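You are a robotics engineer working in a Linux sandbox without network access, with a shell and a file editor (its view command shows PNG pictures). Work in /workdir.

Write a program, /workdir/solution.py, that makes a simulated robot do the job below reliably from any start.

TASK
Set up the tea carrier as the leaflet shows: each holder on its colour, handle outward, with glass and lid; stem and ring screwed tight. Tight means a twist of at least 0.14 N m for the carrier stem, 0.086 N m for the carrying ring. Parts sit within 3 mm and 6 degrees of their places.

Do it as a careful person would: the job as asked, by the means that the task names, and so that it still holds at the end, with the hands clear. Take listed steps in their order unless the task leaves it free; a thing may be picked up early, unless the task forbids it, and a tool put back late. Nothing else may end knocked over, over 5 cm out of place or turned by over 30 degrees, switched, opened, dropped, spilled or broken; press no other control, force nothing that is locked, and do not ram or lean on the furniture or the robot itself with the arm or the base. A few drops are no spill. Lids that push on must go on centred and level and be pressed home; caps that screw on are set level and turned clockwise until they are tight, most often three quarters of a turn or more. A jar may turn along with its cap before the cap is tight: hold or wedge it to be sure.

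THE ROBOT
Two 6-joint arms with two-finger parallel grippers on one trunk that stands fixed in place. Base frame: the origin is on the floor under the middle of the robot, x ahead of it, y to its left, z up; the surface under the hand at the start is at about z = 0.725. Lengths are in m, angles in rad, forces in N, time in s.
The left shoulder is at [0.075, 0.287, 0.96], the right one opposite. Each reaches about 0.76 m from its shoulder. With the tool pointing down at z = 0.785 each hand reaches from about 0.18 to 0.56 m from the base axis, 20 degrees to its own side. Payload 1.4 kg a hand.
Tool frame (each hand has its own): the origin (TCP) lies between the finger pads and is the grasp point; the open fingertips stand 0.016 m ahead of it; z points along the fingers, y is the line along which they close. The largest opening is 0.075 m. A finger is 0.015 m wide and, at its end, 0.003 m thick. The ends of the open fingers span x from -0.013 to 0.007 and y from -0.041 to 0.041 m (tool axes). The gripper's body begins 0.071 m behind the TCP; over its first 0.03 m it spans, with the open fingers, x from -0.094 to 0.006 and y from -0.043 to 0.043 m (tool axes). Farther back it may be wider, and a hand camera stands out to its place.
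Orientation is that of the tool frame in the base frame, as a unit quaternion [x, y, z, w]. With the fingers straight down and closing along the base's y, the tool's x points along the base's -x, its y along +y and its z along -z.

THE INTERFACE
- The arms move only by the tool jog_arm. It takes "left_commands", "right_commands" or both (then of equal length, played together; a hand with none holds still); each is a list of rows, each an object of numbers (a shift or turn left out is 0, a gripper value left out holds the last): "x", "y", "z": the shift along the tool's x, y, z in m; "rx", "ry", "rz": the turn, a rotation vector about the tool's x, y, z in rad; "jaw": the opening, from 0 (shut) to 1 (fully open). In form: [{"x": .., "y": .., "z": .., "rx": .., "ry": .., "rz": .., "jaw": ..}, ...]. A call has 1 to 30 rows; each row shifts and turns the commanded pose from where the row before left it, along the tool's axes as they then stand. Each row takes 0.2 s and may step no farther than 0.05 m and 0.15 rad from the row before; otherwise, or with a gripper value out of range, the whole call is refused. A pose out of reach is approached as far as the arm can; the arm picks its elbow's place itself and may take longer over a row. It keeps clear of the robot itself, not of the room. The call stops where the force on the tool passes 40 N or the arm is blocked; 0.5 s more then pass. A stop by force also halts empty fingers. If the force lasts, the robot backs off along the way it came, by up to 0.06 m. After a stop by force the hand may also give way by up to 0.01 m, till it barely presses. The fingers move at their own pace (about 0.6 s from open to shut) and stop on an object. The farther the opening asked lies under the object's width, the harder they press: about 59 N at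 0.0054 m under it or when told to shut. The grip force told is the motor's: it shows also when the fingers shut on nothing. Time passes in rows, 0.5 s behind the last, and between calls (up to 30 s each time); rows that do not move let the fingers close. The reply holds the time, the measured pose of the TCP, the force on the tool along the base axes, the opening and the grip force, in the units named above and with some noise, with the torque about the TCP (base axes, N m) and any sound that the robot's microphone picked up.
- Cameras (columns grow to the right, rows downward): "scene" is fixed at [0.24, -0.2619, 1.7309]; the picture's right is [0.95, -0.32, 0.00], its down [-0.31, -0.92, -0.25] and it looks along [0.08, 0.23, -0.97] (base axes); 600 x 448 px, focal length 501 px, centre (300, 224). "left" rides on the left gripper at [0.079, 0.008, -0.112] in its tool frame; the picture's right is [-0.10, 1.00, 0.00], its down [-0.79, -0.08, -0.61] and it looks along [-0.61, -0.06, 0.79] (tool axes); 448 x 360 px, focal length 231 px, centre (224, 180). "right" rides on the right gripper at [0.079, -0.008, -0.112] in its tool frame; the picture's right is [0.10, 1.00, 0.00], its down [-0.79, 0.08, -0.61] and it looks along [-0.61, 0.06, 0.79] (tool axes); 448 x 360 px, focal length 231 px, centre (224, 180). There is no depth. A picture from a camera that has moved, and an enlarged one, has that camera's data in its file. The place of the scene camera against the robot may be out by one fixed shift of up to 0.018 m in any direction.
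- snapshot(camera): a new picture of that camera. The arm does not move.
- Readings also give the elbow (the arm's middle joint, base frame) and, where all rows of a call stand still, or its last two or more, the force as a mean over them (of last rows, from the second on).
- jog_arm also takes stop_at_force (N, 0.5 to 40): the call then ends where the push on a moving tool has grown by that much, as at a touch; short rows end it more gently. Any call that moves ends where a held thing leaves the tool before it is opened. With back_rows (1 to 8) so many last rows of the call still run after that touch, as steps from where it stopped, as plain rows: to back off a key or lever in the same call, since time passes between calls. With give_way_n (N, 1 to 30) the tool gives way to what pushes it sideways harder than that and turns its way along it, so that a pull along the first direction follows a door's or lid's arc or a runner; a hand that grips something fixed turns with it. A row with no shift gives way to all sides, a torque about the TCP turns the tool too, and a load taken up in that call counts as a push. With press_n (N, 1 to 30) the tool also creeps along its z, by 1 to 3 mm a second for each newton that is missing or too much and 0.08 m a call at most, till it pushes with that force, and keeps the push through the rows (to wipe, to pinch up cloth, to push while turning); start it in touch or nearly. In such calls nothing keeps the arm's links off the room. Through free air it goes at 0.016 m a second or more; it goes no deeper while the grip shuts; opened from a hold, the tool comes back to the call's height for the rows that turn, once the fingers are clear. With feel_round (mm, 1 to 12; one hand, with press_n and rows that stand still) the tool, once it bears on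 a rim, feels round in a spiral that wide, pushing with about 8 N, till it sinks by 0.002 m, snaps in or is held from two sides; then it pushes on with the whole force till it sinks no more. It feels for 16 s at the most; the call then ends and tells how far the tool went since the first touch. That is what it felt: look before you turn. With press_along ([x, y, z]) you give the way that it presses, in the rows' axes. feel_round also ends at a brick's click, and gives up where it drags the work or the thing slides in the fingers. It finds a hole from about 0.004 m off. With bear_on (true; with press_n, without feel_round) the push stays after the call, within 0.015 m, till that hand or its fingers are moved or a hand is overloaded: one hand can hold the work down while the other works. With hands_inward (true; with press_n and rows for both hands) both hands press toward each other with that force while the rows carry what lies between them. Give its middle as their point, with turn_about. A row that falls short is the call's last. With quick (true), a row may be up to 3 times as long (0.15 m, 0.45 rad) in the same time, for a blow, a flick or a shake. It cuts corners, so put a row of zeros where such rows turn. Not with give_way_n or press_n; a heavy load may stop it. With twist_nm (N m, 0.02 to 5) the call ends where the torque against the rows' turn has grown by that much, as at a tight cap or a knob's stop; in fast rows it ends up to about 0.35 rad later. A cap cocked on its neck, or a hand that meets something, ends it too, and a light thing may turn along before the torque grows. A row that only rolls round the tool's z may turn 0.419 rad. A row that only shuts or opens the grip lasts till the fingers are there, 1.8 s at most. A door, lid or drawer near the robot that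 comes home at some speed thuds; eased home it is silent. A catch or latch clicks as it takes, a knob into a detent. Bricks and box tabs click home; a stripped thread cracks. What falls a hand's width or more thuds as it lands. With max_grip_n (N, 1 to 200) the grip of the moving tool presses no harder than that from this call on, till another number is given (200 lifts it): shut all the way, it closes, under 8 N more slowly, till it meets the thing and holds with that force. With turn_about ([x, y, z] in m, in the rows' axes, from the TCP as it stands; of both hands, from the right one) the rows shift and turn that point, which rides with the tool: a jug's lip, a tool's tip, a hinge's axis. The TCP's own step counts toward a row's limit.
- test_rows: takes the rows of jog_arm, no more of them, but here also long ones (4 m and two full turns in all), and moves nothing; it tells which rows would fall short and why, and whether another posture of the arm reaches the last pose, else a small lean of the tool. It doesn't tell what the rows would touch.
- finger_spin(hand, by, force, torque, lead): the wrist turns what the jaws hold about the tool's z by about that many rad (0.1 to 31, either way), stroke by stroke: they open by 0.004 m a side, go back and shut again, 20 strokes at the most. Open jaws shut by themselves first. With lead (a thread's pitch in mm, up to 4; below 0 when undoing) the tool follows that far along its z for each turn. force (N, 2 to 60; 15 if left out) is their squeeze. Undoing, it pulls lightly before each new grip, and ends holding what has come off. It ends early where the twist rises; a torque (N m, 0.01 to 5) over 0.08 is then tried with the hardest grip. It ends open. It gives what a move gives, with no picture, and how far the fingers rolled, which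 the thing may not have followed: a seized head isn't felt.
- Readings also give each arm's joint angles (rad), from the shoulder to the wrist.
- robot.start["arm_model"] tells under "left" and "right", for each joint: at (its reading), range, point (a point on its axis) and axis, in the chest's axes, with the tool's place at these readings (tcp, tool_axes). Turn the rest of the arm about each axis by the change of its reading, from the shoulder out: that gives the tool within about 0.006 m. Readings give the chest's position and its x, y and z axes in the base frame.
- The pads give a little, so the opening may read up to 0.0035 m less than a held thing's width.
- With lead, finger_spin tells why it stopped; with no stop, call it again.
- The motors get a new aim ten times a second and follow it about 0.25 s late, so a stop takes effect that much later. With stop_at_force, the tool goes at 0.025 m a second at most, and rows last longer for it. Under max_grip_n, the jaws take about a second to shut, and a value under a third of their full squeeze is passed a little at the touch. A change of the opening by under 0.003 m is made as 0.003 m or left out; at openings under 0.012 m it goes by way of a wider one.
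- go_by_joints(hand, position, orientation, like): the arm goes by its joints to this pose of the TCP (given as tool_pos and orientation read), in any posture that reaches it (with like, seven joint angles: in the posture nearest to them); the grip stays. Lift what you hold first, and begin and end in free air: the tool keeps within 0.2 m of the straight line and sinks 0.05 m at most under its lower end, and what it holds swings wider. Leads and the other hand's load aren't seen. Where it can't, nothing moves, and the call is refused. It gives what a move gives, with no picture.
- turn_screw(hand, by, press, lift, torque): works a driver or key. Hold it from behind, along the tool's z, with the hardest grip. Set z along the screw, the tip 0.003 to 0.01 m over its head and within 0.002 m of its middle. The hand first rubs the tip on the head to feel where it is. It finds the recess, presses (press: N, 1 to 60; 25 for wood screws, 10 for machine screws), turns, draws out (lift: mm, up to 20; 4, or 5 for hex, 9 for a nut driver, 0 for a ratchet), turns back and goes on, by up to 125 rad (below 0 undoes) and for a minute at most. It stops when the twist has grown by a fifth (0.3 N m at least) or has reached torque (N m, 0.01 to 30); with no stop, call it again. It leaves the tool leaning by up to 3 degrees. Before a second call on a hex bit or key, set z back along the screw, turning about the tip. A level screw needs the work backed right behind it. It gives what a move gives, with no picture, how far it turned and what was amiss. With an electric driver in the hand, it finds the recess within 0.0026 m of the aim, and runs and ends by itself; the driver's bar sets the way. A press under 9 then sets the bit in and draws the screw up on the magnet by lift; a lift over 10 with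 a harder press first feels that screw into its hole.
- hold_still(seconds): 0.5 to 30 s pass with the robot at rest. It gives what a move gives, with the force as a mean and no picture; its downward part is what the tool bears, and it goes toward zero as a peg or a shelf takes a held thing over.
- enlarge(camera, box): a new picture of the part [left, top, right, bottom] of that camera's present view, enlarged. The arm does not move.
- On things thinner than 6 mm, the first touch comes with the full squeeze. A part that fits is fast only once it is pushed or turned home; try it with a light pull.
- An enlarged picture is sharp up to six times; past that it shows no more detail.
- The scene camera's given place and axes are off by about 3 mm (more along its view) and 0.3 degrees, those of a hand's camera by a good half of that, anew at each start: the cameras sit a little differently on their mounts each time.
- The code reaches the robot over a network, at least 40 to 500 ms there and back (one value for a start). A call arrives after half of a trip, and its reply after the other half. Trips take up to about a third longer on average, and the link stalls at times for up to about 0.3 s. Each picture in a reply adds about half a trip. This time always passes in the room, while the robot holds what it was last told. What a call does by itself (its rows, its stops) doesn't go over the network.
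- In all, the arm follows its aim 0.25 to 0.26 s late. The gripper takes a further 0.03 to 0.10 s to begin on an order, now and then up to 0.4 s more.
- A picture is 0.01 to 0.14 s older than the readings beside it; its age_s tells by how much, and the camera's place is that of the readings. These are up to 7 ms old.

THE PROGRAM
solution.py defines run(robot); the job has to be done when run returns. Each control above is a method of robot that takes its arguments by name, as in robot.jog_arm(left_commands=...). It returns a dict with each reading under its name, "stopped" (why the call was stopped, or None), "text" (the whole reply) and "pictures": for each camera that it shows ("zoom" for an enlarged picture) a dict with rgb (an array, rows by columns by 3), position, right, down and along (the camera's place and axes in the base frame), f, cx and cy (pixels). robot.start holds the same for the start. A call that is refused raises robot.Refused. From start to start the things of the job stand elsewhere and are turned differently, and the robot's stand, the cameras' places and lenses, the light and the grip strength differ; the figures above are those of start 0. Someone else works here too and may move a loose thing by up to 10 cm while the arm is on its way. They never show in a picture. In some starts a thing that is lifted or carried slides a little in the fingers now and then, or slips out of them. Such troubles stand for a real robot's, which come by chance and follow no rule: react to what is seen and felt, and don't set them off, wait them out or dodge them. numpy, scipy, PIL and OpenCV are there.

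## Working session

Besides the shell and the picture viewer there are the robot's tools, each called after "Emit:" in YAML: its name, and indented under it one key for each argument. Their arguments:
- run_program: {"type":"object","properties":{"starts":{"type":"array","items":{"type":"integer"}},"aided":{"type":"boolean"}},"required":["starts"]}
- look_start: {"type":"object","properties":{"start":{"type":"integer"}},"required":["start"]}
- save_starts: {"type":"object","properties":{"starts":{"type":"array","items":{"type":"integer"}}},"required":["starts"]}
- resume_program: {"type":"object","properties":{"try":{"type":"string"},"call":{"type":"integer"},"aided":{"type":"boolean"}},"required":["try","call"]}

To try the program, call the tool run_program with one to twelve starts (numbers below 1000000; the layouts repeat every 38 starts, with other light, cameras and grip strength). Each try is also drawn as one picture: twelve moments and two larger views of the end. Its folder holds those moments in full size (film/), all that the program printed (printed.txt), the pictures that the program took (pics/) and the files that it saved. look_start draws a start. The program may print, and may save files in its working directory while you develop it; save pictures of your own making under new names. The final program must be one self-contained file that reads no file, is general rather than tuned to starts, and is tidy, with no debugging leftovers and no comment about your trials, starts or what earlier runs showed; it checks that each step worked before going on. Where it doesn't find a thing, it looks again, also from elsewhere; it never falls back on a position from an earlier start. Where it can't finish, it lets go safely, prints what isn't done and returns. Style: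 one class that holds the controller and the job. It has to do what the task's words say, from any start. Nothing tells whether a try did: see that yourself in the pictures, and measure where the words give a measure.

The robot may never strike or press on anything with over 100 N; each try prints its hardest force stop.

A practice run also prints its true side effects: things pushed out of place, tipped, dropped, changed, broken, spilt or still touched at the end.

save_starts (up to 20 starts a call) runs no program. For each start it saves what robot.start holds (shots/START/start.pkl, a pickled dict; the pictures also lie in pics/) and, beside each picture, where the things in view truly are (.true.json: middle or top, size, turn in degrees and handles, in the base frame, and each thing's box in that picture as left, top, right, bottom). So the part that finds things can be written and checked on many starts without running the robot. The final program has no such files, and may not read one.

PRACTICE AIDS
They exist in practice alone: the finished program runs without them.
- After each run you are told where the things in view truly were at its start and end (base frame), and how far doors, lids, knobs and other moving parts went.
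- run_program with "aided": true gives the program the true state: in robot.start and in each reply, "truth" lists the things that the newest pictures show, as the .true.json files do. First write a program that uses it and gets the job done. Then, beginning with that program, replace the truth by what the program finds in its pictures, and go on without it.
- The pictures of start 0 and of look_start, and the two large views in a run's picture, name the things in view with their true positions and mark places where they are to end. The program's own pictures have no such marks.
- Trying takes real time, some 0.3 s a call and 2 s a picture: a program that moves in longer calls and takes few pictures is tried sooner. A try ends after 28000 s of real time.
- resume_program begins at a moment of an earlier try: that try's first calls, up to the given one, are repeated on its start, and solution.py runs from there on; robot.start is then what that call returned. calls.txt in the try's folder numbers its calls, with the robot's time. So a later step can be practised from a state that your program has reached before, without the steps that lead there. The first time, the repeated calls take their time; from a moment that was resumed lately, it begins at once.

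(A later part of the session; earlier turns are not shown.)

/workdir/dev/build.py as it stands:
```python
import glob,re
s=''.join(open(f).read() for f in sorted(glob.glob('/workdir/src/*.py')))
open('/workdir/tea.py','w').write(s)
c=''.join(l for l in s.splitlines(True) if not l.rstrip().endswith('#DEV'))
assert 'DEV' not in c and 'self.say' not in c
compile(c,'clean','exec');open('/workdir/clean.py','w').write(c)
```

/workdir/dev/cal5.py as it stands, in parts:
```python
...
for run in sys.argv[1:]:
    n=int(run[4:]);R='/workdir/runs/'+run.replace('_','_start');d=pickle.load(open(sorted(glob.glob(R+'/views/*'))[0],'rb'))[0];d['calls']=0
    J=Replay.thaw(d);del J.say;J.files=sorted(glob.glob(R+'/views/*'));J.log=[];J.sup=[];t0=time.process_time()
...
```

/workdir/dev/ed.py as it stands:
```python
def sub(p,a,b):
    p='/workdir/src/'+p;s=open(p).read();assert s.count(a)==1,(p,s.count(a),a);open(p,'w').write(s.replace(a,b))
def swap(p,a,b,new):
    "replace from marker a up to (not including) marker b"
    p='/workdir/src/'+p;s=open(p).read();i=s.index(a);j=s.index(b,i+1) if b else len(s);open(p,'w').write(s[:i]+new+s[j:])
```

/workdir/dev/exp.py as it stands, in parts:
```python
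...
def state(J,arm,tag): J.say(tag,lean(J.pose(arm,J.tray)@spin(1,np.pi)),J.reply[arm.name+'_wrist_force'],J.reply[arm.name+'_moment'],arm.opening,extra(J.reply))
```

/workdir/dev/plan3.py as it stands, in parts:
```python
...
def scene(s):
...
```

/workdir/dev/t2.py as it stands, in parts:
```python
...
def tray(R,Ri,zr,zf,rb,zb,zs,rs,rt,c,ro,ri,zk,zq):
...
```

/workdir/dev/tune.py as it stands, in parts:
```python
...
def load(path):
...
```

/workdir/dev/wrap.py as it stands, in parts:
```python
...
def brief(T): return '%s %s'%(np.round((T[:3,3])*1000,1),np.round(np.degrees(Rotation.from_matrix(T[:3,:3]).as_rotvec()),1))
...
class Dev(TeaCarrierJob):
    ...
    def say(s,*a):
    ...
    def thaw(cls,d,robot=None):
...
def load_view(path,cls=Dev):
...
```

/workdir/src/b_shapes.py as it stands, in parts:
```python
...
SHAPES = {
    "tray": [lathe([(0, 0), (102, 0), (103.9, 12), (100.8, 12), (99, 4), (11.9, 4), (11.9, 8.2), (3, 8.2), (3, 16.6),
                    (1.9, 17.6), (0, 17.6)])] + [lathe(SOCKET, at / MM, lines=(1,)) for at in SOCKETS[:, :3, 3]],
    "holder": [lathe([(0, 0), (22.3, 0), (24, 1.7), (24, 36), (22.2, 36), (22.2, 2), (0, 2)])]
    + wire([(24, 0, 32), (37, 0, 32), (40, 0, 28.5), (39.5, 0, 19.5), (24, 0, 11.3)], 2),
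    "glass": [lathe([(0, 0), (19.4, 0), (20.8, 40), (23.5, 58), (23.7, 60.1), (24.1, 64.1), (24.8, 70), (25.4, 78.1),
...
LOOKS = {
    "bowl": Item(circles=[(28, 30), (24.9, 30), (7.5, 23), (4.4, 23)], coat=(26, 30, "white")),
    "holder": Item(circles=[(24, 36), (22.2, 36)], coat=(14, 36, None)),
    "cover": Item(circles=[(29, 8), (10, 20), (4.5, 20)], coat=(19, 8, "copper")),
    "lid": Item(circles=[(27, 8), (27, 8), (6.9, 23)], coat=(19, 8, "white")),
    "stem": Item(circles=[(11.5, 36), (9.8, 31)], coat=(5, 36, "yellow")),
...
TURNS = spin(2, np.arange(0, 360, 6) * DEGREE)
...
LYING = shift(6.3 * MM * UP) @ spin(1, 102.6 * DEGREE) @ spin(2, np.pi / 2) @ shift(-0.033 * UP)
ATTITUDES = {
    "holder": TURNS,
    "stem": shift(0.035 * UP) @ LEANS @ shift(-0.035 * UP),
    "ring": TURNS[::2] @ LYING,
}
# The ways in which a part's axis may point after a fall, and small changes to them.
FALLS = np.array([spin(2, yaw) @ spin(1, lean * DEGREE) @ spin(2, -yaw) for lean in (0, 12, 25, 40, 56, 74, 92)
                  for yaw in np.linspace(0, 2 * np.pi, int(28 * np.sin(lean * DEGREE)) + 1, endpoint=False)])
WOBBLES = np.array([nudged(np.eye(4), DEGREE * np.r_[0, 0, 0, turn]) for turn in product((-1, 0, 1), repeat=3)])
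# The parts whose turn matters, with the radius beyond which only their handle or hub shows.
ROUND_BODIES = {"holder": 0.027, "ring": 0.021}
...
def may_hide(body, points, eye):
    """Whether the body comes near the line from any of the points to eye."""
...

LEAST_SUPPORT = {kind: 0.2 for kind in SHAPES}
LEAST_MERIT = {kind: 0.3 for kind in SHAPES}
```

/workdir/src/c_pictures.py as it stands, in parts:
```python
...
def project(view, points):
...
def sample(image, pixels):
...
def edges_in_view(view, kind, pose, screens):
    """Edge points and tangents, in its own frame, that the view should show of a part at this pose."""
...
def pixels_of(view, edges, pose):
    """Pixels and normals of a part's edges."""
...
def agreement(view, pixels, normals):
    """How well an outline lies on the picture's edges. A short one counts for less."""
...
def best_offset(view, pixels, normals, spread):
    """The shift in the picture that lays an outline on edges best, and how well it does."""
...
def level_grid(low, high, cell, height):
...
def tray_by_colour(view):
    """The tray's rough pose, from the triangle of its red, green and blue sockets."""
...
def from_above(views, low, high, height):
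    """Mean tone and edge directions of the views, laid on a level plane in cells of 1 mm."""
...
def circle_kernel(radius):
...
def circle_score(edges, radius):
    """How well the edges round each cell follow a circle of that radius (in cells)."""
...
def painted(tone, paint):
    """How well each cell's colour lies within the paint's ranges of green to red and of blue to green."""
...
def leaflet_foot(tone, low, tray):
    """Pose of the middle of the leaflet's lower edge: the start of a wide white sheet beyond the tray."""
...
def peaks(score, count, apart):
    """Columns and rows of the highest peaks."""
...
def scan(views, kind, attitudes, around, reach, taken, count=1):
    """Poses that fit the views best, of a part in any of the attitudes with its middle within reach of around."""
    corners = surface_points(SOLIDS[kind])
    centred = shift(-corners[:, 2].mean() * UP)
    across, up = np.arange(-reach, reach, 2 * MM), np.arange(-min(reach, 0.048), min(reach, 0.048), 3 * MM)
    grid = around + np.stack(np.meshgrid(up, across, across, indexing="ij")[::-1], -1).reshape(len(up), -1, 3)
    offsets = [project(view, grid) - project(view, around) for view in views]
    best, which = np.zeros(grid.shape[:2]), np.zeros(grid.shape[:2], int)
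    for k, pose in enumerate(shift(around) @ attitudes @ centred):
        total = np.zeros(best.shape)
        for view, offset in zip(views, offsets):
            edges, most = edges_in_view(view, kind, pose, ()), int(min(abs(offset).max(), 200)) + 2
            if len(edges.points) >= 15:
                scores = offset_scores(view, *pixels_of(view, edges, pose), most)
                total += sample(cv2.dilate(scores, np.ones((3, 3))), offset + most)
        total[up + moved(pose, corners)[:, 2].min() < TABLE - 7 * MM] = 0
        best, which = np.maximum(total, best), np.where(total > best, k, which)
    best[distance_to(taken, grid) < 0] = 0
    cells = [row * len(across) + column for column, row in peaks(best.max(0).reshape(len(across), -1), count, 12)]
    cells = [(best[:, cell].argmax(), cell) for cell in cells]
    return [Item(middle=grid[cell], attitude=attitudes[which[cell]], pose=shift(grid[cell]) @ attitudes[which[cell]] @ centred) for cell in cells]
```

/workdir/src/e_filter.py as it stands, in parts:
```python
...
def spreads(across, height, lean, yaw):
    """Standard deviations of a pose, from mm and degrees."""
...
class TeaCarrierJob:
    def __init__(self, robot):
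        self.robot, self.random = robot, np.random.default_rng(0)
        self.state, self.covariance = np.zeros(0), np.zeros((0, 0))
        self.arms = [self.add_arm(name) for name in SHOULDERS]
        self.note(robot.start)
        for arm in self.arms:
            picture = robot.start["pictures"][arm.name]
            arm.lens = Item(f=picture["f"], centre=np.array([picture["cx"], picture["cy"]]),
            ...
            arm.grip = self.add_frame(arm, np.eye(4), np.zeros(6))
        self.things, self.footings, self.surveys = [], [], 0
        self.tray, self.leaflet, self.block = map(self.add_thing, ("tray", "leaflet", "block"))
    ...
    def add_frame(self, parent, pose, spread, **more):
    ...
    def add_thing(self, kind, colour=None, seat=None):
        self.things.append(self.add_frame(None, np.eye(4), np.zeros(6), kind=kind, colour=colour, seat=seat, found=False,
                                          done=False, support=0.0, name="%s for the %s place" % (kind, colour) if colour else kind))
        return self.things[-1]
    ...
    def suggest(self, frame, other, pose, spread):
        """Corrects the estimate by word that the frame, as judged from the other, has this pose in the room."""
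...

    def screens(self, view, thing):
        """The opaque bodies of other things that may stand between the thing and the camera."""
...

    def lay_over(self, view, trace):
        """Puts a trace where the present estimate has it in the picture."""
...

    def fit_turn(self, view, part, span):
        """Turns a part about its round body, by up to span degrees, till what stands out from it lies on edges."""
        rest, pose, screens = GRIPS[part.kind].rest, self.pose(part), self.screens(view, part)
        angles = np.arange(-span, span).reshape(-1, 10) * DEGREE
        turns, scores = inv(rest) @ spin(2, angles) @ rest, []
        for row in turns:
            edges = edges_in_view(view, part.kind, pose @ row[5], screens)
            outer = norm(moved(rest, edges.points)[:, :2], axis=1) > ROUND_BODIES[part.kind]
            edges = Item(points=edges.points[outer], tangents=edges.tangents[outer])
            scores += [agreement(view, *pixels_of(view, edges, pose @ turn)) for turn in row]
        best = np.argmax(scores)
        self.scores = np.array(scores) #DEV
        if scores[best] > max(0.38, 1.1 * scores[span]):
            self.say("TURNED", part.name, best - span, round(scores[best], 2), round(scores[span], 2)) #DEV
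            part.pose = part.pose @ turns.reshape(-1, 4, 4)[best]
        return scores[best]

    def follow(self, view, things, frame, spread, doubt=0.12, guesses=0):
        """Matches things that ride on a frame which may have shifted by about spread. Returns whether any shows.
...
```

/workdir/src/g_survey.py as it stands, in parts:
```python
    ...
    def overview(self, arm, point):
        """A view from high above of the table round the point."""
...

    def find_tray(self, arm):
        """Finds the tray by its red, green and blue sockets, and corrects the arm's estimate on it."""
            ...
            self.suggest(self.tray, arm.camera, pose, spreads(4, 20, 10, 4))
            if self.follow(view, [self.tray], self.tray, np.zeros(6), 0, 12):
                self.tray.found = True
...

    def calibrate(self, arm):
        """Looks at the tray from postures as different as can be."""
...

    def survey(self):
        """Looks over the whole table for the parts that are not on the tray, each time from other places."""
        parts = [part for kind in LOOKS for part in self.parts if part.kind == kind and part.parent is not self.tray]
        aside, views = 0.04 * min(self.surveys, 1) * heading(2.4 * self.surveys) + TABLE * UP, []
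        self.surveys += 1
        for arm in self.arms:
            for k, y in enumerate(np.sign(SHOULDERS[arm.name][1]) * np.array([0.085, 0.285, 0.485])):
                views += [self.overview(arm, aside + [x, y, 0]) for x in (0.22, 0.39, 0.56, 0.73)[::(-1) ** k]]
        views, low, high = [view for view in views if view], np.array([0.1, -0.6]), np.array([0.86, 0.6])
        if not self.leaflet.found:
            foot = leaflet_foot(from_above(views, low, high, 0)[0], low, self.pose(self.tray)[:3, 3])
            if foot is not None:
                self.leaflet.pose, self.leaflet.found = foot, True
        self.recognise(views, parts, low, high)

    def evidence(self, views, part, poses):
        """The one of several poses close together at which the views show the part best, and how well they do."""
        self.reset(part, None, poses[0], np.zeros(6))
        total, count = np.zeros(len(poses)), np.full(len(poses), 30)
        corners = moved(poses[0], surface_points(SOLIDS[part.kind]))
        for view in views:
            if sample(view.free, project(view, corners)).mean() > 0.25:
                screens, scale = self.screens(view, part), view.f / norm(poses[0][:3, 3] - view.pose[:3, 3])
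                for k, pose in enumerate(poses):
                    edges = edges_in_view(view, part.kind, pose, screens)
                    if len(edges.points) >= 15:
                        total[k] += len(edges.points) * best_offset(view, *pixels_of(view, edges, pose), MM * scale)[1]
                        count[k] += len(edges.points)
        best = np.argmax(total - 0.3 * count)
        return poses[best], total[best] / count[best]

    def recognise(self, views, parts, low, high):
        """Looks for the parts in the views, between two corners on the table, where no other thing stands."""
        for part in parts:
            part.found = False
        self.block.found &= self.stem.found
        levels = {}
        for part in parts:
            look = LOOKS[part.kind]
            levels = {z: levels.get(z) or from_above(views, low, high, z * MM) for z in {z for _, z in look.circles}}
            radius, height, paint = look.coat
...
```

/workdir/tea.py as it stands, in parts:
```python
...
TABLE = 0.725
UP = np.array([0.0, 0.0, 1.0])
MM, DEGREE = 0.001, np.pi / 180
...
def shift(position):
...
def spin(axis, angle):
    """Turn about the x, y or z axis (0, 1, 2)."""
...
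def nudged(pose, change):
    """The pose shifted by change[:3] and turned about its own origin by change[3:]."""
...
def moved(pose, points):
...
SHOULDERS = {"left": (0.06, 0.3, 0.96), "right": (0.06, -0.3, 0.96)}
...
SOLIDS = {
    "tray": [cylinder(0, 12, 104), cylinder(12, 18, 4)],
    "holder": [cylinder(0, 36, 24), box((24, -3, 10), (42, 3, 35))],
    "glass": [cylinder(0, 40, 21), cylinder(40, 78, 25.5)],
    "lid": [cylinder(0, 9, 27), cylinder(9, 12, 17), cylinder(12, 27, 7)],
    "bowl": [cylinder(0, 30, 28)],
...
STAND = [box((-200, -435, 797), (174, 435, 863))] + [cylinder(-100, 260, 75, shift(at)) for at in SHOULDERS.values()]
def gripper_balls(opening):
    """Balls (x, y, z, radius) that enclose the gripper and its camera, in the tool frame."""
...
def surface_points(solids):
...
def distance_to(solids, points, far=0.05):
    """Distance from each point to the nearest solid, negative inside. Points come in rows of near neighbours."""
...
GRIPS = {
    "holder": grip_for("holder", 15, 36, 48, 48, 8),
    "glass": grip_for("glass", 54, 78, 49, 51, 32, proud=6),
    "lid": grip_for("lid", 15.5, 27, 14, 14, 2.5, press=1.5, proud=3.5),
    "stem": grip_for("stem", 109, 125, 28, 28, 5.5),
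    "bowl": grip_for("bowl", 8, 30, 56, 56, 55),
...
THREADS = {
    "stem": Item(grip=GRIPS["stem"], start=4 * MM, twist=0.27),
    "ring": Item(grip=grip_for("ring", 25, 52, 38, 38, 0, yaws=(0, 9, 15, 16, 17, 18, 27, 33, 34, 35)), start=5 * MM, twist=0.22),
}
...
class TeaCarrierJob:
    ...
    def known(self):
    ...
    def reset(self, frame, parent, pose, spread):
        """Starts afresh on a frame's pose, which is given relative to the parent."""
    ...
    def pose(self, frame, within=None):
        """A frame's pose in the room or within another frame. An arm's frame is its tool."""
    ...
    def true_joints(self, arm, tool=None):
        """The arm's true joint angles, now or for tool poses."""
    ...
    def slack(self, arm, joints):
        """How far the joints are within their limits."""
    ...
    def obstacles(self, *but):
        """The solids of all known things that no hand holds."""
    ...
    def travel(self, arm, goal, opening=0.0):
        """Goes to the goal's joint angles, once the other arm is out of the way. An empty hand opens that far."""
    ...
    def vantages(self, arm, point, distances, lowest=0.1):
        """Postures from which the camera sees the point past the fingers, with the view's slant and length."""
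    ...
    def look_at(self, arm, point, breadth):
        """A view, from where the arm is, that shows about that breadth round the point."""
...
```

View /workdir/dev/m.png

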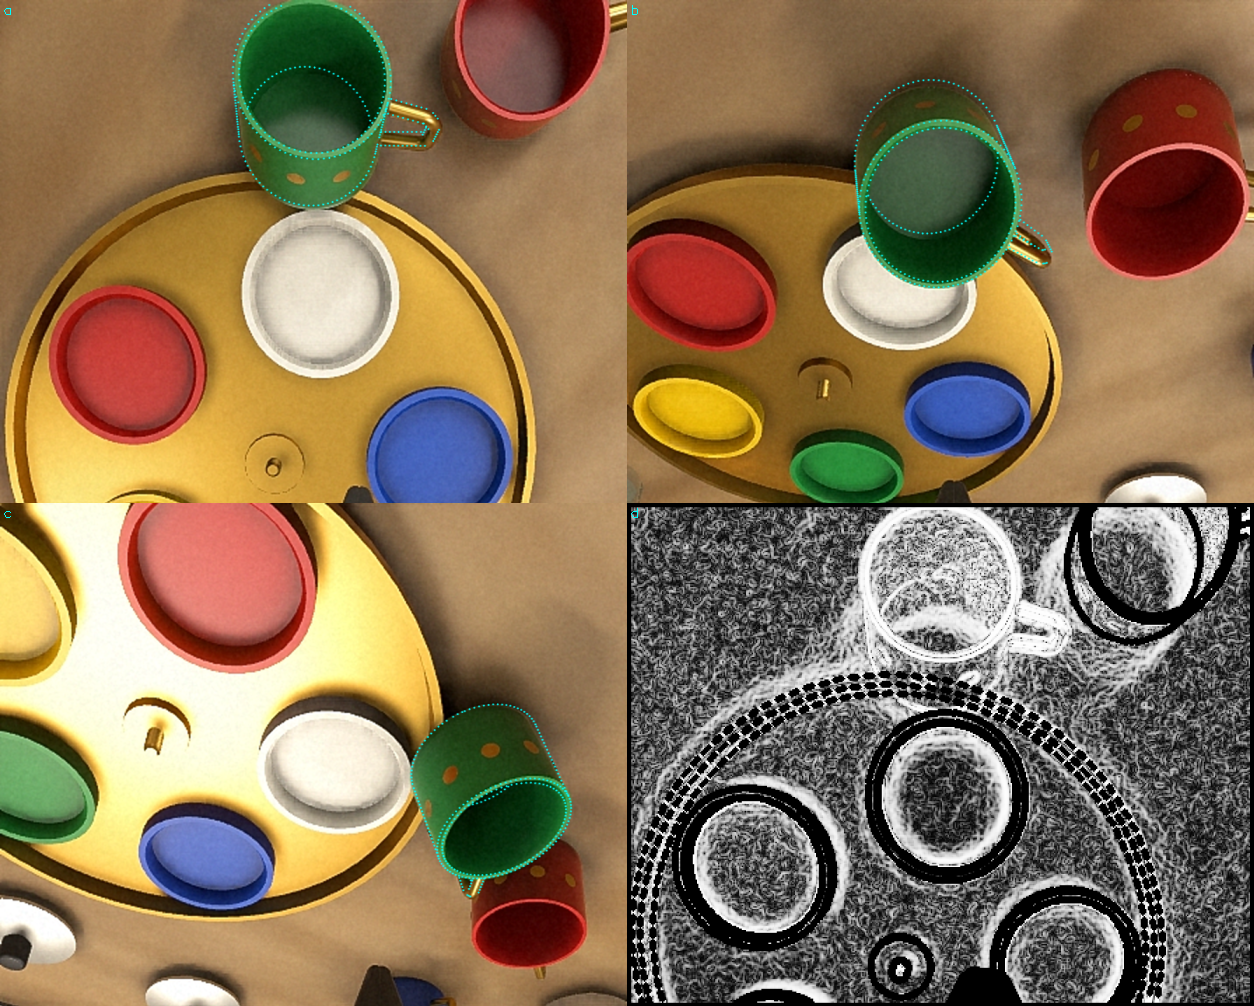

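```bash
cd /workdir/dev; grep -h "MISHAP.*stopped" ../runs/02[56]*/log.txt | cut -c1-250 | head -3; cat > t20.py <<'E'
from plan3 import *
import tea
def why(J,part):
    P=J.pose(part);print(part.name,brief(P),'near:',[(p.kind,((J.pose(p)-P)[:2,3]*1e3).round().tolist()) for p in J.known() if p is not part and norm((J.pose(p)-P)[:2,3])<.17])
    g=GRIPS[part.kind];balls=gripper_balls(g.wide)
    for arm in J.arms:
        tools=P@g.poses;j=J.true_joints(arm,tools);ok=(J.slack(arm,j)>0)&(g.costs<np.inf);pts=moved(tools[ok],balls[:,:3])
        if not ok.any(): print(arm.name,'unreachable');continue
        a=(distance_to(STAND,pts)-balls[:,3]).min(1);b=(distance_to(J.obstacles(part),pts)-balls[:,3]).min(1);c=(pts[...,2]-TABLE+.012*(balls[:,3]==0)-balls[:,3]).min(1)
        for k in np.argsort(-np.min([a,b,c],0))[:3]:
            y,t=np.argwhere(ok)[k];print(' ',arm.name,'yaw',y*10,'tilt',t*5-35,'stand %.0f things %.0f table %.0f'%(a[k]*1e3,b[k]*1e3,c[k]*1e3),j[y,t])
J=scene(12);p=min([p for p in J.parts if p.found],key=lambda p:J.pose(p)[0,3])
for q in J.parts[:5]:
    if q is not p: J.reset(q,J.tray,q.seat,np.zeros(6))
why(J,p)
J=Dev.thaw('/workdir/runs/026_start8/cp_ring.pkl');why(J,J.ring)
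E
python t20.py; python - <<'E'
import json,glob,numpy as np
X=[]
for s in range(20):
    T={}
    for c in ('scene','left','right'):
        for t in json.load(open(f'/workdir/shots/{s}/pics/000_{c}.true.json'))['things']: T[(t['name'],tuple(t['centre']))]=t
    for t in T.values():
        x,y=t['centre'][:2];X.append((t['name'].split()[-1],s,x,y,np.hypot(x-.06,abs(y)-.3)))
print([(k,s,round(x,3),round(y,2)) for k,s,x,y,r in sorted(X,key=lambda a:a[2])[:10]])
print([(k,s,round(r,3)) for k,s,x,y,r in sorted(X,key=lambda a:-a[4])[:10]],len(X))
E
```

```text
99 t199 MISHAP the left arm was stopped: stopped in row 14 (left hand): the held thing left the tool; the commanded pose is now the measured one
205 t370 MISHAP the left arm was stopped: stopped in row 7 (left hand): the held thing left the tool; the commanded pose is now the measured one
424 t830 MISHAP the right arm was stopped: stopped in row 6 (right hand): the held thing left the tool; the commanded pose is now the measured one
holder for the yellow place [195.5 280.1 725. ] [ 0.  0. 66.] near: []
  left yaw 330 tilt -35 stand 7 things 53 table 27 [ 0.23  0.68  0.71 -0.82 -0.22  0.33]
  left yaw 330 tilt -30 stand 4 things 53 table 27 [ 0.22  0.6   0.79 -0.9  -0.2   0.36]
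  left yaw 330 tilt -25 stand 1 things 53 table 27 [ 0.19  0.52  0.86 -0.98 -0.18  0.4 ]
  right yaw 50 tilt 65 stand -13 things 14 table -11 [ 1.16  1.09 -0.07 -1.96  0.76  0.46]
  right yaw 50 tilt 60 stand -16 things 11 table 2 [ 1.18  1.07 -0.14 -1.79  0.71  0.52]
  right yaw 40 tilt 65 stand -20 things 14 table -11 [ 1.2   1.05  0.05 -2.14  0.58  0.31]
ring [ 202.  -259.6  738.5] [  20.7 -130.7 -104.7] near: [('holder', [111.0, 98.0]), ('glass', [113.0, 98.0]), ('lid', [111.0, 98.0])]
  left yaw 150 tilt 55 stand -24 things -12 table -0 [-1.21  0.92  0.22 -2.03 -0.46 -0.34]
  left yaw 150 tilt 60 stand -25 things -17 table -13 [-1.2   0.94  0.29 -2.2  -0.5  -0.31]
  left yaw 150 tilt 65 stand -23 things -4 table -26 [-1.18  0.98  0.34 -2.37 -0.54 -0.27]
  right yaw 200 tilt -35 stand -1 things 53 table 12 [-0.15  0.65  0.88 -1.06  0.41 -0.66]
  right yaw 190 tilt -35 stand -4 things 53 table 12 [-0.22  0.63  0.97 -1.16  0.45 -0.76]
  right yaw 200 tilt -30 stand -4 things 53 table 12 [-0.11  0.57  0.95 -1.13  0.37 -0.72]
[('glass', 12, 0.198, -0.25), ('holder', 12, 0.199, 0.29), ('glass', 12, 0.2, -0.16), ('holder', 15, 0.222, 0.18), ('glass', 16, 0.227, -0.22), ('glass', 15, 0.23, -0.38), ('glass', 8, 0.235, -0.35), ('holder', 7, 0.243, 0.19), ('glass', 16, 0.248, -0.3), ('glass', 7, 0.251, -0.26)]
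[('lid', 19, np.float64(0.732)), ('lid', 11, np.float64(0.693)), ('lid', 9, np.float64(0.692)), ('glass', 13, np.float64(0.686)), ('lid', 10, np.float64(0.686)), ('lid', 13, np.float64(0.674)), ('lid', 19, np.float64(0.67)), ('glass', 2, np.float64(0.669)), ('lid', 11, np.float64(0.647)), ('lid', 1, np.float64(0.642))] 320
```

```bash
cd /workdir/dev; cat > t21.py <<'E'
from wrap import *
import glob
for kind in ('holder','glass','lid','bowl','cover'):
    E=[]
    for run in sorted(glob.glob('/workdir/runs/%s*/cp_ring.pkl'%sys.argv[1])):
        J=Dev.thaw(run)
        for p in J.parts:
            if p.kind==kind: T=inv(p.seat)@J.pose(p,J.tray);E.append(np.r_[T[:3,3]*1e3,np.degrees(T[:2,2])])
    E=np.array(E);print(kind,len(E),'mean',E.mean(0),'sd',E.std(0),'worst',np.sort(norm(E[:,:2],axis=1))[-6:],np.sort(norm(E[:,3:],axis=1))[-3:])
R=[]
for run in sorted(glob.glob('/workdir/runs/02[56]*/cp_holder.pkl')):
    J=Dev.thaw(run);R.append([(round(P[0,3]*100),round(np.hypot(P[0,3]-.06,abs(P[1,3])-.3)*100)) for p in J.parts[15:] for P in [J.pose(p)]])
for k in range(4): print(J.parts[15+k].kind,' '.join('%d/%d'%r[k] for r in R))
E
python t21.py 026; python brieflog.py 026_start9 | grep " lid " | cut -c1-220
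```

```text
holder 45 mean [-0.1   0.03 -0.21 -0.03 -0.04] sd [0.41 0.39 0.13 0.18 0.13] worst [0.74 0.79 0.83 0.86 0.9  0.94] [0.44 0.45 0.46]
glass 45 mean [-0.07  0.13  0.13 -0.02 -0.05] sd [0.5  0.5  0.41 0.29 0.39] worst [1.01 1.02 1.06 1.06 1.39 1.86] [0.73 0.79 0.81]
lid 45 mean [ 0.05  0.04  0.25  0.04 -0.01] sd [0.61 0.8  0.19 0.13 0.15] worst [1.45 1.62 1.63 1.74 1.85 2.21] [0.39 0.46 0.46]
bowl 9 mean [-0.06  0.09 -0.01 -0.06  0.04] sd [0.33 0.15 0.22 0.07 0.14] worst [0.17 0.34 0.36 0.42 0.49 0.75] [0.15 0.26 0.37]
cover 9 mean [-0.52  0.29 -0.39 -0.03  0.01] sd [0.49 0.31 0.25 0.08 0.07] worst [0.44 0.53 0.73 1.12 1.29 1.38] [0.13 0.16 0.22]
stem 59/53 49/44 56/50 48/43 50/44 54/48 47/41 49/43 45/40 53/48 52/46 44/38 47/42 50/45
bowl 55/49 54/52 54/48 50/46 49/43 57/51 48/42 49/45 43/39 52/49 50/45 47/43 43/40 58/53
cover 66/60 67/63 65/60 68/66 58/52 72/66 58/53 65/61 51/47 62/58 71/65 58/54 55/52 73/67
ring 72/66 41/37 72/66 61/56 64/58 63/58 55/49 56/50 61/56 43/37 60/54 63/58 20/14 58/52
351 lid l c2.1 t30 at(3)[1.1 1. 1.8] o12.5 s(5)[0.8 -0.8 0.1] F1.0 => for the red place 0.65 [1. -0.1 0.2] [-0.1 -0. 0.2]
376 lid r c2.3 t35 at(1)[-0.4 -0. -1. ] o12.7 s(3)[0.7 1.7 -0.4] F1.5 => for the white place 0.7 [2. 0.6 0.1] [-0. -0. 0.]
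399 lid l c2.6 t40 at(3)[-0.7 0.2 0.8] o12.6 s(5)[1.1 -1. 0.1] F1.4 => for the green place 0.64 [1.8 -0.7 0.4] [-0.1 -0. 0.1]
427 lid l c2.9 t40 at(1)[0. 1.2 0.2] o12.6 s(2)[0.4 -0.5 0. ] F1.3 => for the yellow place 0.67 [0.8 -0.2 0.1] [0. 0.1 0.3]
447 lid r c4.3 t55 at(3)[0.7 1.2 0.7] o12.7 s(11)[0.6 0.3 -0.2] F0.0 => for the blue place 0.54 [0.5 1.1 -0.5] [0.1 0.1 0. ]
```

```bash
cd /workdir/dev; python - <<'E'
from ed import *
# ---- shapes
swap('b_shapes.py','LEAST_SUPPORT = {',None,'''# How well an outline must lie on a close picture's edges, and how well on several views to be taken or to be sure.
LEAST_SUPPORT = {"tray": 0.28, "holder": 0.25, "glass": 0.2, "lid": 0.3, "stem": 0.28, "bowl": 0.28, "cover": 0.28, "ring": 0.2}
LEAST_MERIT, SURE_MERIT = 0.42, 0.62


''')
sub('b_shapes.py','''# The ways in which a part's axis may point after a fall, and small changes to them.''','''# The ways in which a part's axis may point after a fall.''')
sub('b_shapes.py','''WOBBLES = np.array([nudged(np.eye(4), DEGREE * np.r_[0, 0, 0, turn]) for turn in product((-1, 0, 1), repeat=3)])
''','''RING_FALLS = (FALLS[:7, None] @ TURNS[::4] @ LYING).reshape(-1, 4, 4)
''')
swap('c_pictures.py','    centred = shift(-corners','    across, up','''    centred, attitudes = shift(-corners[:, 2].mean() * UP), shift(-attitudes[:, :3, 3]) @ attitudes
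''')
sub('c_pictures.py','''    return [Item(middle=grid[cell], attitude=attitudes[which[cell]], pose=shift(grid[cell]) @ attitudes[which[cell]] @ centred) for cell in cells]
''','''    return [Item(middle=grid[cell], pose=shift(grid[cell]) @ attitudes[which[cell]] @ centred) for cell in cells]


def fallen_poses(views, kind, point, taken):
    """The likeliest poses of a part that has come to rest anyhow, near a point on the table."""
    falls, poses = RING_FALLS if kind == "ring" else FALLS, []
    for rough in scan(views, kind, falls, point + 0.055 * UP, 0.12, taken, 3):
        fit = scan(views, kind, falls, rough.middle, 0.012, taken)[0]
        for step in (6 * DEGREE, 3 * DEGREE, 2 * DEGREE):
            near = np.array([nudged(fit.pose, np.r_[0, 0, 0, turn]) for turn in product((0, -step, step), repeat=3)])
            fit = scan(views, kind, near, fit.middle, 0.006, taken)[0]
        poses.append(fit.pose)
    return poses
''')
# ---- filter
swap('e_filter.py','    def screens(self','    def lay_over','''    def screens(self, view, thing, pose):
        """The opaque bodies of other things that may stand between the camera and the thing at this pose."""
        eye, corners = view.pose[:3, 3], moved(pose, surface_points(SOLIDS[thing.kind]))
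        bodies = [Item(**{**vars(body), "pose": place @ body.pose}) for other in self.known() if other is not thing
                  for place in [self.pose(other)] for body in SHAPES.get(other.kind, ()) if not body.clear]
        return [body for body in bodies if may_hide(body, corners, eye)]

    def trace(self, view, thing):
        pose = self.pose(thing)
        return Item(thing=thing, **vars(edges_in_view(view, thing.kind, pose, self.screens(view, thing, pose))))

''')
swap('e_filter.py','    def fit_turn','    def follow','''    def fit_turn(self, view, part, span):
        """Turns a part about its round body, by up to span degrees, till its handle or hub lies on edges."""
        if part.kind not in ROUND_BODIES or not part.support:
            return
        rest, pose, scores = GRIPS[part.kind].rest, self.pose(part), []
        turns, screens = inv(rest) @ spin(2, np.arange(-span, span) * DEGREE) @ rest, self.screens(view, part, pose)
        for row in turns.reshape(-1, 10, 4, 4):
            edges = edges_in_view(view, part.kind, pose @ row[5], screens)
            outer = norm(moved(rest, edges.points)[:, :2], axis=1) > ROUND_BODIES[part.kind]
            edges = Item(points=edges.points[outer], tangents=edges.tangents[outer])
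            scores += [agreement(view, *pixels_of(view, edges, pose @ turn)) for turn in row]
        self.scores = np.array(scores) #DEV
        if max(scores) > max(0.38, 1.1 * scores[span]):
            self.say("  turned", part.name, np.argmax(scores) - span, round(max(scores), 2), round(scores[span], 2)) #DEV
            part.pose = part.pose @ turns[np.argmax(scores)]

''')
sub('e_filter.py','self.things, self.footings, self.surveys = [], [], 0','self.things, self.footings = [], []')
sub('e_filter.py','''done=False, support=0.0, name="%s for the %s place" % (kind, colour) if colour else kind))''','''done=False, support=0.0, tries=0,
                                          name="%s for the %s place" % (kind, colour) if colour else kind))''')
sub('e_filter.py','doubt=0.12, guesses=0):','guesses, doubt=0.12):')
# ---- survey
swap('g_survey.py','    def find_tray','    def calibrate','''    def views_round(self, point, count):
        """Yields views of a point from sides as different as can be, by the arm that is nearer."""
        arm = min(self.arms, key=lambda arm: norm(point - SHOULDERS[arm.name]))
        options, sights = self.vantages(arm, point, (0.33, 0.38, 0.44), lowest=0.2), [-UP]
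        for _ in range(min(count, len(options.joints))):
            apart = norm(options.sight[:, None] - sights, axis=2).min(1)
            best = np.argmax(apart - 1.5 * np.maximum(options.slant - 0.45, 0) - options.distance)
            sights.append(options.sight[best])
            self.travel(arm, options.joints[best])
            yield self.look_at(arm, point, 0.25)

    def on_tray(self):
        return [thing for thing in self.known() if thing is self.tray or thing.parent is self.tray]

    def find_tray(self, arm):
        """Finds the tray by its red, green and blue sockets, and corrects the arm's estimate on it."""
        spots = [(0.4, 0), (0.28, 0), (0.52, 0), (0.4, -0.2), (0.4, 0.2), (0.25, -0.2), (0.25, 0.2)]
        for x, y in ([self.pose(self.tray)[:2, 3]] if self.tray.found else []) + spots:
            view = self.overview(arm, np.array([x, y, TABLE]))
            pose = view and tray_by_colour(view)
            if pose is None:
                continue
            saved = self.state.copy(), self.covariance.copy()
            if not self.tray.found:
                self.reset(self.tray, None, pose, spreads(30, 0.2, 0.1, 10))
            self.suggest(self.tray, arm.camera, pose, spreads(4, 20, 10, 4))
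            if self.follow(view, [self.tray], self.tray, np.zeros(6), 12, 0):
                self.tray.found = True
                return
            self.state, self.covariance = saved
        raise RuntimeError("the tray was not found")

''')
sub('g_survey.py','[self.tray], self.tray, np.zeros(6), 0, 12)','[self.tray], self.tray, np.zeros(6), 12, 0)')
swap('g_survey.py','    def survey(self)',None,'''    def survey(self):
        """Looks over the whole table for the leaflet and the parts."""
        views, low, high = [], np.array([0.1, -0.6]), np.array([0.86, 0.6])
        for arm in self.arms:
            for k, y in enumerate(np.sign(SHOULDERS[arm.name][1]) * np.array([0.085, 0.285, 0.485])):
                views += [self.overview(arm, np.array([x, y, TABLE])) for x in (0.22, 0.39, 0.56, 0.73)[::(-1) ** k]]
        views = [view for view in views if view]
        foot = leaflet_foot(from_above(views, low, high, 0)[0], low, self.pose(self.tray)[:3, 3])
        if foot is not None:
            self.leaflet.pose, self.leaflet.found = foot, True
        self.recognise(views, low, high)

    def evidence(self, views, part, poses):
        """The one of several poses close together at which the views show the part best, and how well they do."""
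        total, count = np.zeros(len(poses)), np.full(len(poses), 30)
        corners = moved(poses[0], surface_points(SOLIDS[part.kind]))
        for view in views:
            if sample(view.free, project(view, corners)).mean() > 0.25:
                screens, scale = self.screens(view, part, poses[0]), view.f / norm(poses[0][:3, 3] - view.pose[:3, 3])
                for k, pose in enumerate(poses):
                    edges = edges_in_view(view, part.kind, pose, screens)
                    if len(edges.points) >= 15:
                        total[k] += len(edges.points) * best_offset(view, *pixels_of(view, edges, pose), MM * scale)[1]
                        count[k] += len(edges.points)
        best = np.argmax(total - 0.3 * count)
        return Item(pose=poses[best], merit=total[best] / count[best])

    def recognise(self, views, low, high):
        """Looks in the views for the missing parts, as they stand on the table between two corners. Returns them."""
        parts, levels = [part for kind in LOOKS for part in self.parts if part.kind == kind and not part.found], {}
        for part in parts:
            look, part.merit = LOOKS[part.kind], 0.0
            levels = {z: levels.get(z) or from_above(views, low, high, z * MM) for z in {z for _, z in look.circles}}
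            radius, height, paint = look.coat
            coat = cv2.filter2D(painted(levels[height][0], paint or part.colour), -1, circle_kernel(radius)[0])
            score = sum(circle_score(levels[z][1], r) for r, z in look.circles) / len(look.circles) * np.minimum(0.2 + 1.3 * coat, 1)
            others = self.obstacles(self.block if part is self.stem else part)
            taken = distance_to(others, level_grid(low, high, 4 * MM, 5 * MM)) < 0.012
            score[cv2.resize(taken.astype(np.uint8), None, fx=4, fy=4)[:score.shape[0], :score.shape[1]] > 0] = 0
            for cell in peaks(score, 4, 12):
                if score[cell[::-1]] > max(0.15, 0.7 * score.max()):
                    fit = self.evidence(views, part, shift(np.r_[low + MM * np.array(cell), TABLE]) @ ATTITUDES.get(part.kind, TURNS[:1]))
                    merit = (2 * fit.merit + score[cell[::-1]]) / 3
                    self.say(part.name, cell, score[cell[::-1]], merit) #DEV
                    if merit > max(part.merit, LEAST_MERIT):
                        part.found, part.merit = True, merit
                        self.reset(part, None, fit.pose, spreads(3, 0.3, 0.3, 4) + spreads(0, 2, 3, 0) * (part.kind in THREADS))
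            if part.found:
                self.footings.append(part.pose[:2, 3])
                if part is self.stem:
                    self.block.pose, self.block.found = shift(np.r_[moved(part.pose, 0.035 * UP)[:2], TABLE]), True
        return parts

    def unexplained(self, view, part):
        """The view without the edges of the known things, save for the part's."""
        edges = view.edges.copy()
        for thing in self.known():
            trace = thing is not part and thing.kind in SHAPES and self.trace(view, thing)
            if trace and len(trace.points) >= 15:
                pixels, normals = pixels_of(view, trace, self.pose(thing))
                pixels, along = pixels + best_offset(view, pixels, normals, 2)[0], 3.5 * normals[:, ::-1] * [-1, 1]
                cv2.polylines(edges, np.round(np.stack([pixels - along, pixels + along], 1)).astype(np.int32), False, (0, 0), 2)
        return Item(**{**vars(view), "edges": edges})

    def seek(self, point):
        """Looks closely round a point on the table for the parts that were there or are missing, however they lie."""
        point = np.r_[point[:2], TABLE]
        views = list(self.views_round(point + 0.02 * UP, 4))
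        for part in self.parts:
            if part.found and not part.done and norm(self.pose(part)[:2, 3] - point[:2]) < 0.09:
                part.found = self.evidence(views, part, [self.pose(part)]).merit > SURE_MERIT
        for part in self.recognise(views, point[:2] - 0.15, point[:2] + 0.15):
            if part.merit < SURE_MERIT:
                bare = [self.unexplained(view, part) for view in views]
                poses = fallen_poses(bare, part.kind, point, self.obstacles(part, self.block)) + [self.pose(self.tray) @ part.seat]
                fit = max((self.evidence(bare, part, pose @ TURNS[:None if part.kind == "holder" else 1]) for pose in poses),
                          key=lambda fit: fit.merit)
                self.say("FALLEN", part.name, brief(fit.pose), round(fit.merit, 2), round(part.merit, 2)) #DEV
                if fit.merit > max(part.merit, LEAST_MERIT) + 0.04:
                    part.found = True
                    self.reset(part, None, fit.pose, spreads(3, 3, 5, 5))
            self.say("SOUGHT", part.name, part.found, round(part.merit, 2), brief(self.pose(part))) #DEV

    def find(self, part):
        """Seeks a part where it last was, and then all over the table."""
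        last = self.pose(part)[:2, 3]
        spots = sorted(product((0.25, 0.42, 0.59, 0.75), np.linspace(-0.45, 0.45, 6)), key=lambda spot: norm(spot - last))
        for spot in [last] * (part.tries > 0 or last.any()) + spots:
            self.seek(spot)
            if part.found:
                return
        raise LookupError("the %s was not found" % part.name)

''')
E
grep -n "surveys\|screens(" ../src/*.py ../dev/wrap.py
```

```text
../src/e_filter.py:146:    def screens(self, view, thing, pose):
../src/e_filter.py:155:        return Item(thing=thing, **vars(edges_in_view(view, thing.kind, pose, self.screens(view, thing, pose))))
../src/e_filter.py:225:        turns, screens = inv(rest) @ spin(2, np.arange(-span, span) * DEGREE) @ rest, self.screens(view, part, pose)
../src/g_survey.py:77:                screens, scale = self.screens(view, part, poses[0]), view.f / norm(poses[0][:3, 3] - view.pose[:3, 3])
../src/i_job.py:73:        if self.surveys: return #DEV
```

```bash
cd /workdir/dev; python - <<'E'
from ed import *
sub('g_survey.py','''        for spot in [last] * (part.tries > 0 or last.any()) + spots:''','''        for spot in [last] + spots:''')
sub('e_filter.py','''self.add_frame(None, np.eye(4), np.zeros(6), kind=kind, colour=colour, seat=seat, found=False,
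                                          done=False, support=0.0, tries=0,''','''self.add_frame(None, shift((0.4, 0, TABLE)), np.zeros(6), kind=kind, colour=colour, seat=seat,
                                          found=False, done=False, support=0.0, tries=0,''')
E
python build.py; cat > t22.py <<'E'
from wrap import *
import glob
R={}
for run in sys.argv[1:]:
    run='/workdir/runs/'+run.replace('_','_start');first=pickle.load(open(run+'/cp_holder.pkl','rb'))['calls']
    for f in sorted(glob.glob(run+'/views/*')):
        if int(f[-8:-4])<first: continue
        d,name,pic=pickle.load(open(f,'rb'))
        if pic['f']>260 or any(a.held for a in d['arms']): continue
        J,v=load_view(f);tool=J.pose(v.arm)[:3,3]
        for p in J.parts:
            P=J.pose(p)
            if p.found and p.parent is None and norm((P[:3,3]-tool)[:2])<.2:
                c=moved(P,surface_points(SOLIDS[p.kind]));n=len(J.trace(v,p).points);n0=len(edges_in_view(Item(**{**vars(v),'free':v.free*0+1}),p.kind,P,()).points)
                if sample(v.free,project(v,c)).mean()>.8 and n>.7*n0 and n>50:
                    m=J.evidence([v],p,[P]).merit*(n+30)/n;R.setdefault(p.kind,[]).append(m)
                    if m<.36: print(run[14:],f[-8:-4],p.kind,round(m,2),n,((P[:3,3]-tool)*1e3).round(),end=' | ')
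                else: R.setdefault('unseen',[]).append(norm((P[:3,3]-tool)[:2]))
print()
for k,x in R.items(): print(k,len(x),np.percentile(x,[0,2,10,50]))
E
export OMP_NUM_THREADS=1 OPENBLAS_NUM_THREADS=1; python t22.py 026_5 026_7 026_11 026_6 > /tmp/a.txt & python t22.py 026_9 026_13 026_14 026_8 > /tmp/b.txt; wait; cat /tmp/a.txt /tmp/b.txt
```

```text
026_start7 0330 stem 0.34 120 [  98. -114. -115.] | 026_start11 0239 stem 0.18 115 [ 157. -111. -118.] | 026_start6 0222 stem 0.34 105 [ 127. -132. -117.] | 
unseen 106 [0.07 0.08 0.1  0.14]
holder 36 [0.7  0.74 0.77 0.83]
cover 13 [0.64 0.66 0.74 0.83]
lid 57 [0.45 0.81 0.91 0.96]
glass 33 [0.48 0.48 0.54 0.67]
ring 14 [0.44 0.47 0.59 0.76]
stem 7 [0.18 0.2  0.27 0.37]
bowl 9 [0.71 0.73 0.8  0.89]
026_start8 0090 holder 0.25 156 [-89.  97. -74.] | 
unseen 116 [0.07 0.08 0.09 0.13]
holder 36 [0.25 0.38 0.75 0.83]
lid 55 [0.68 0.8  0.91 0.96]
bowl 10 [0.71 0.71 0.71 0.85]
glass 28 [0.54 0.55 0.61 0.71]
ring 16 [0.45 0.47 0.52 0.68]
cover 13 [0.41 0.44 0.59 0.84]
stem 6 [0.41 0.43 0.48 0.74]
```

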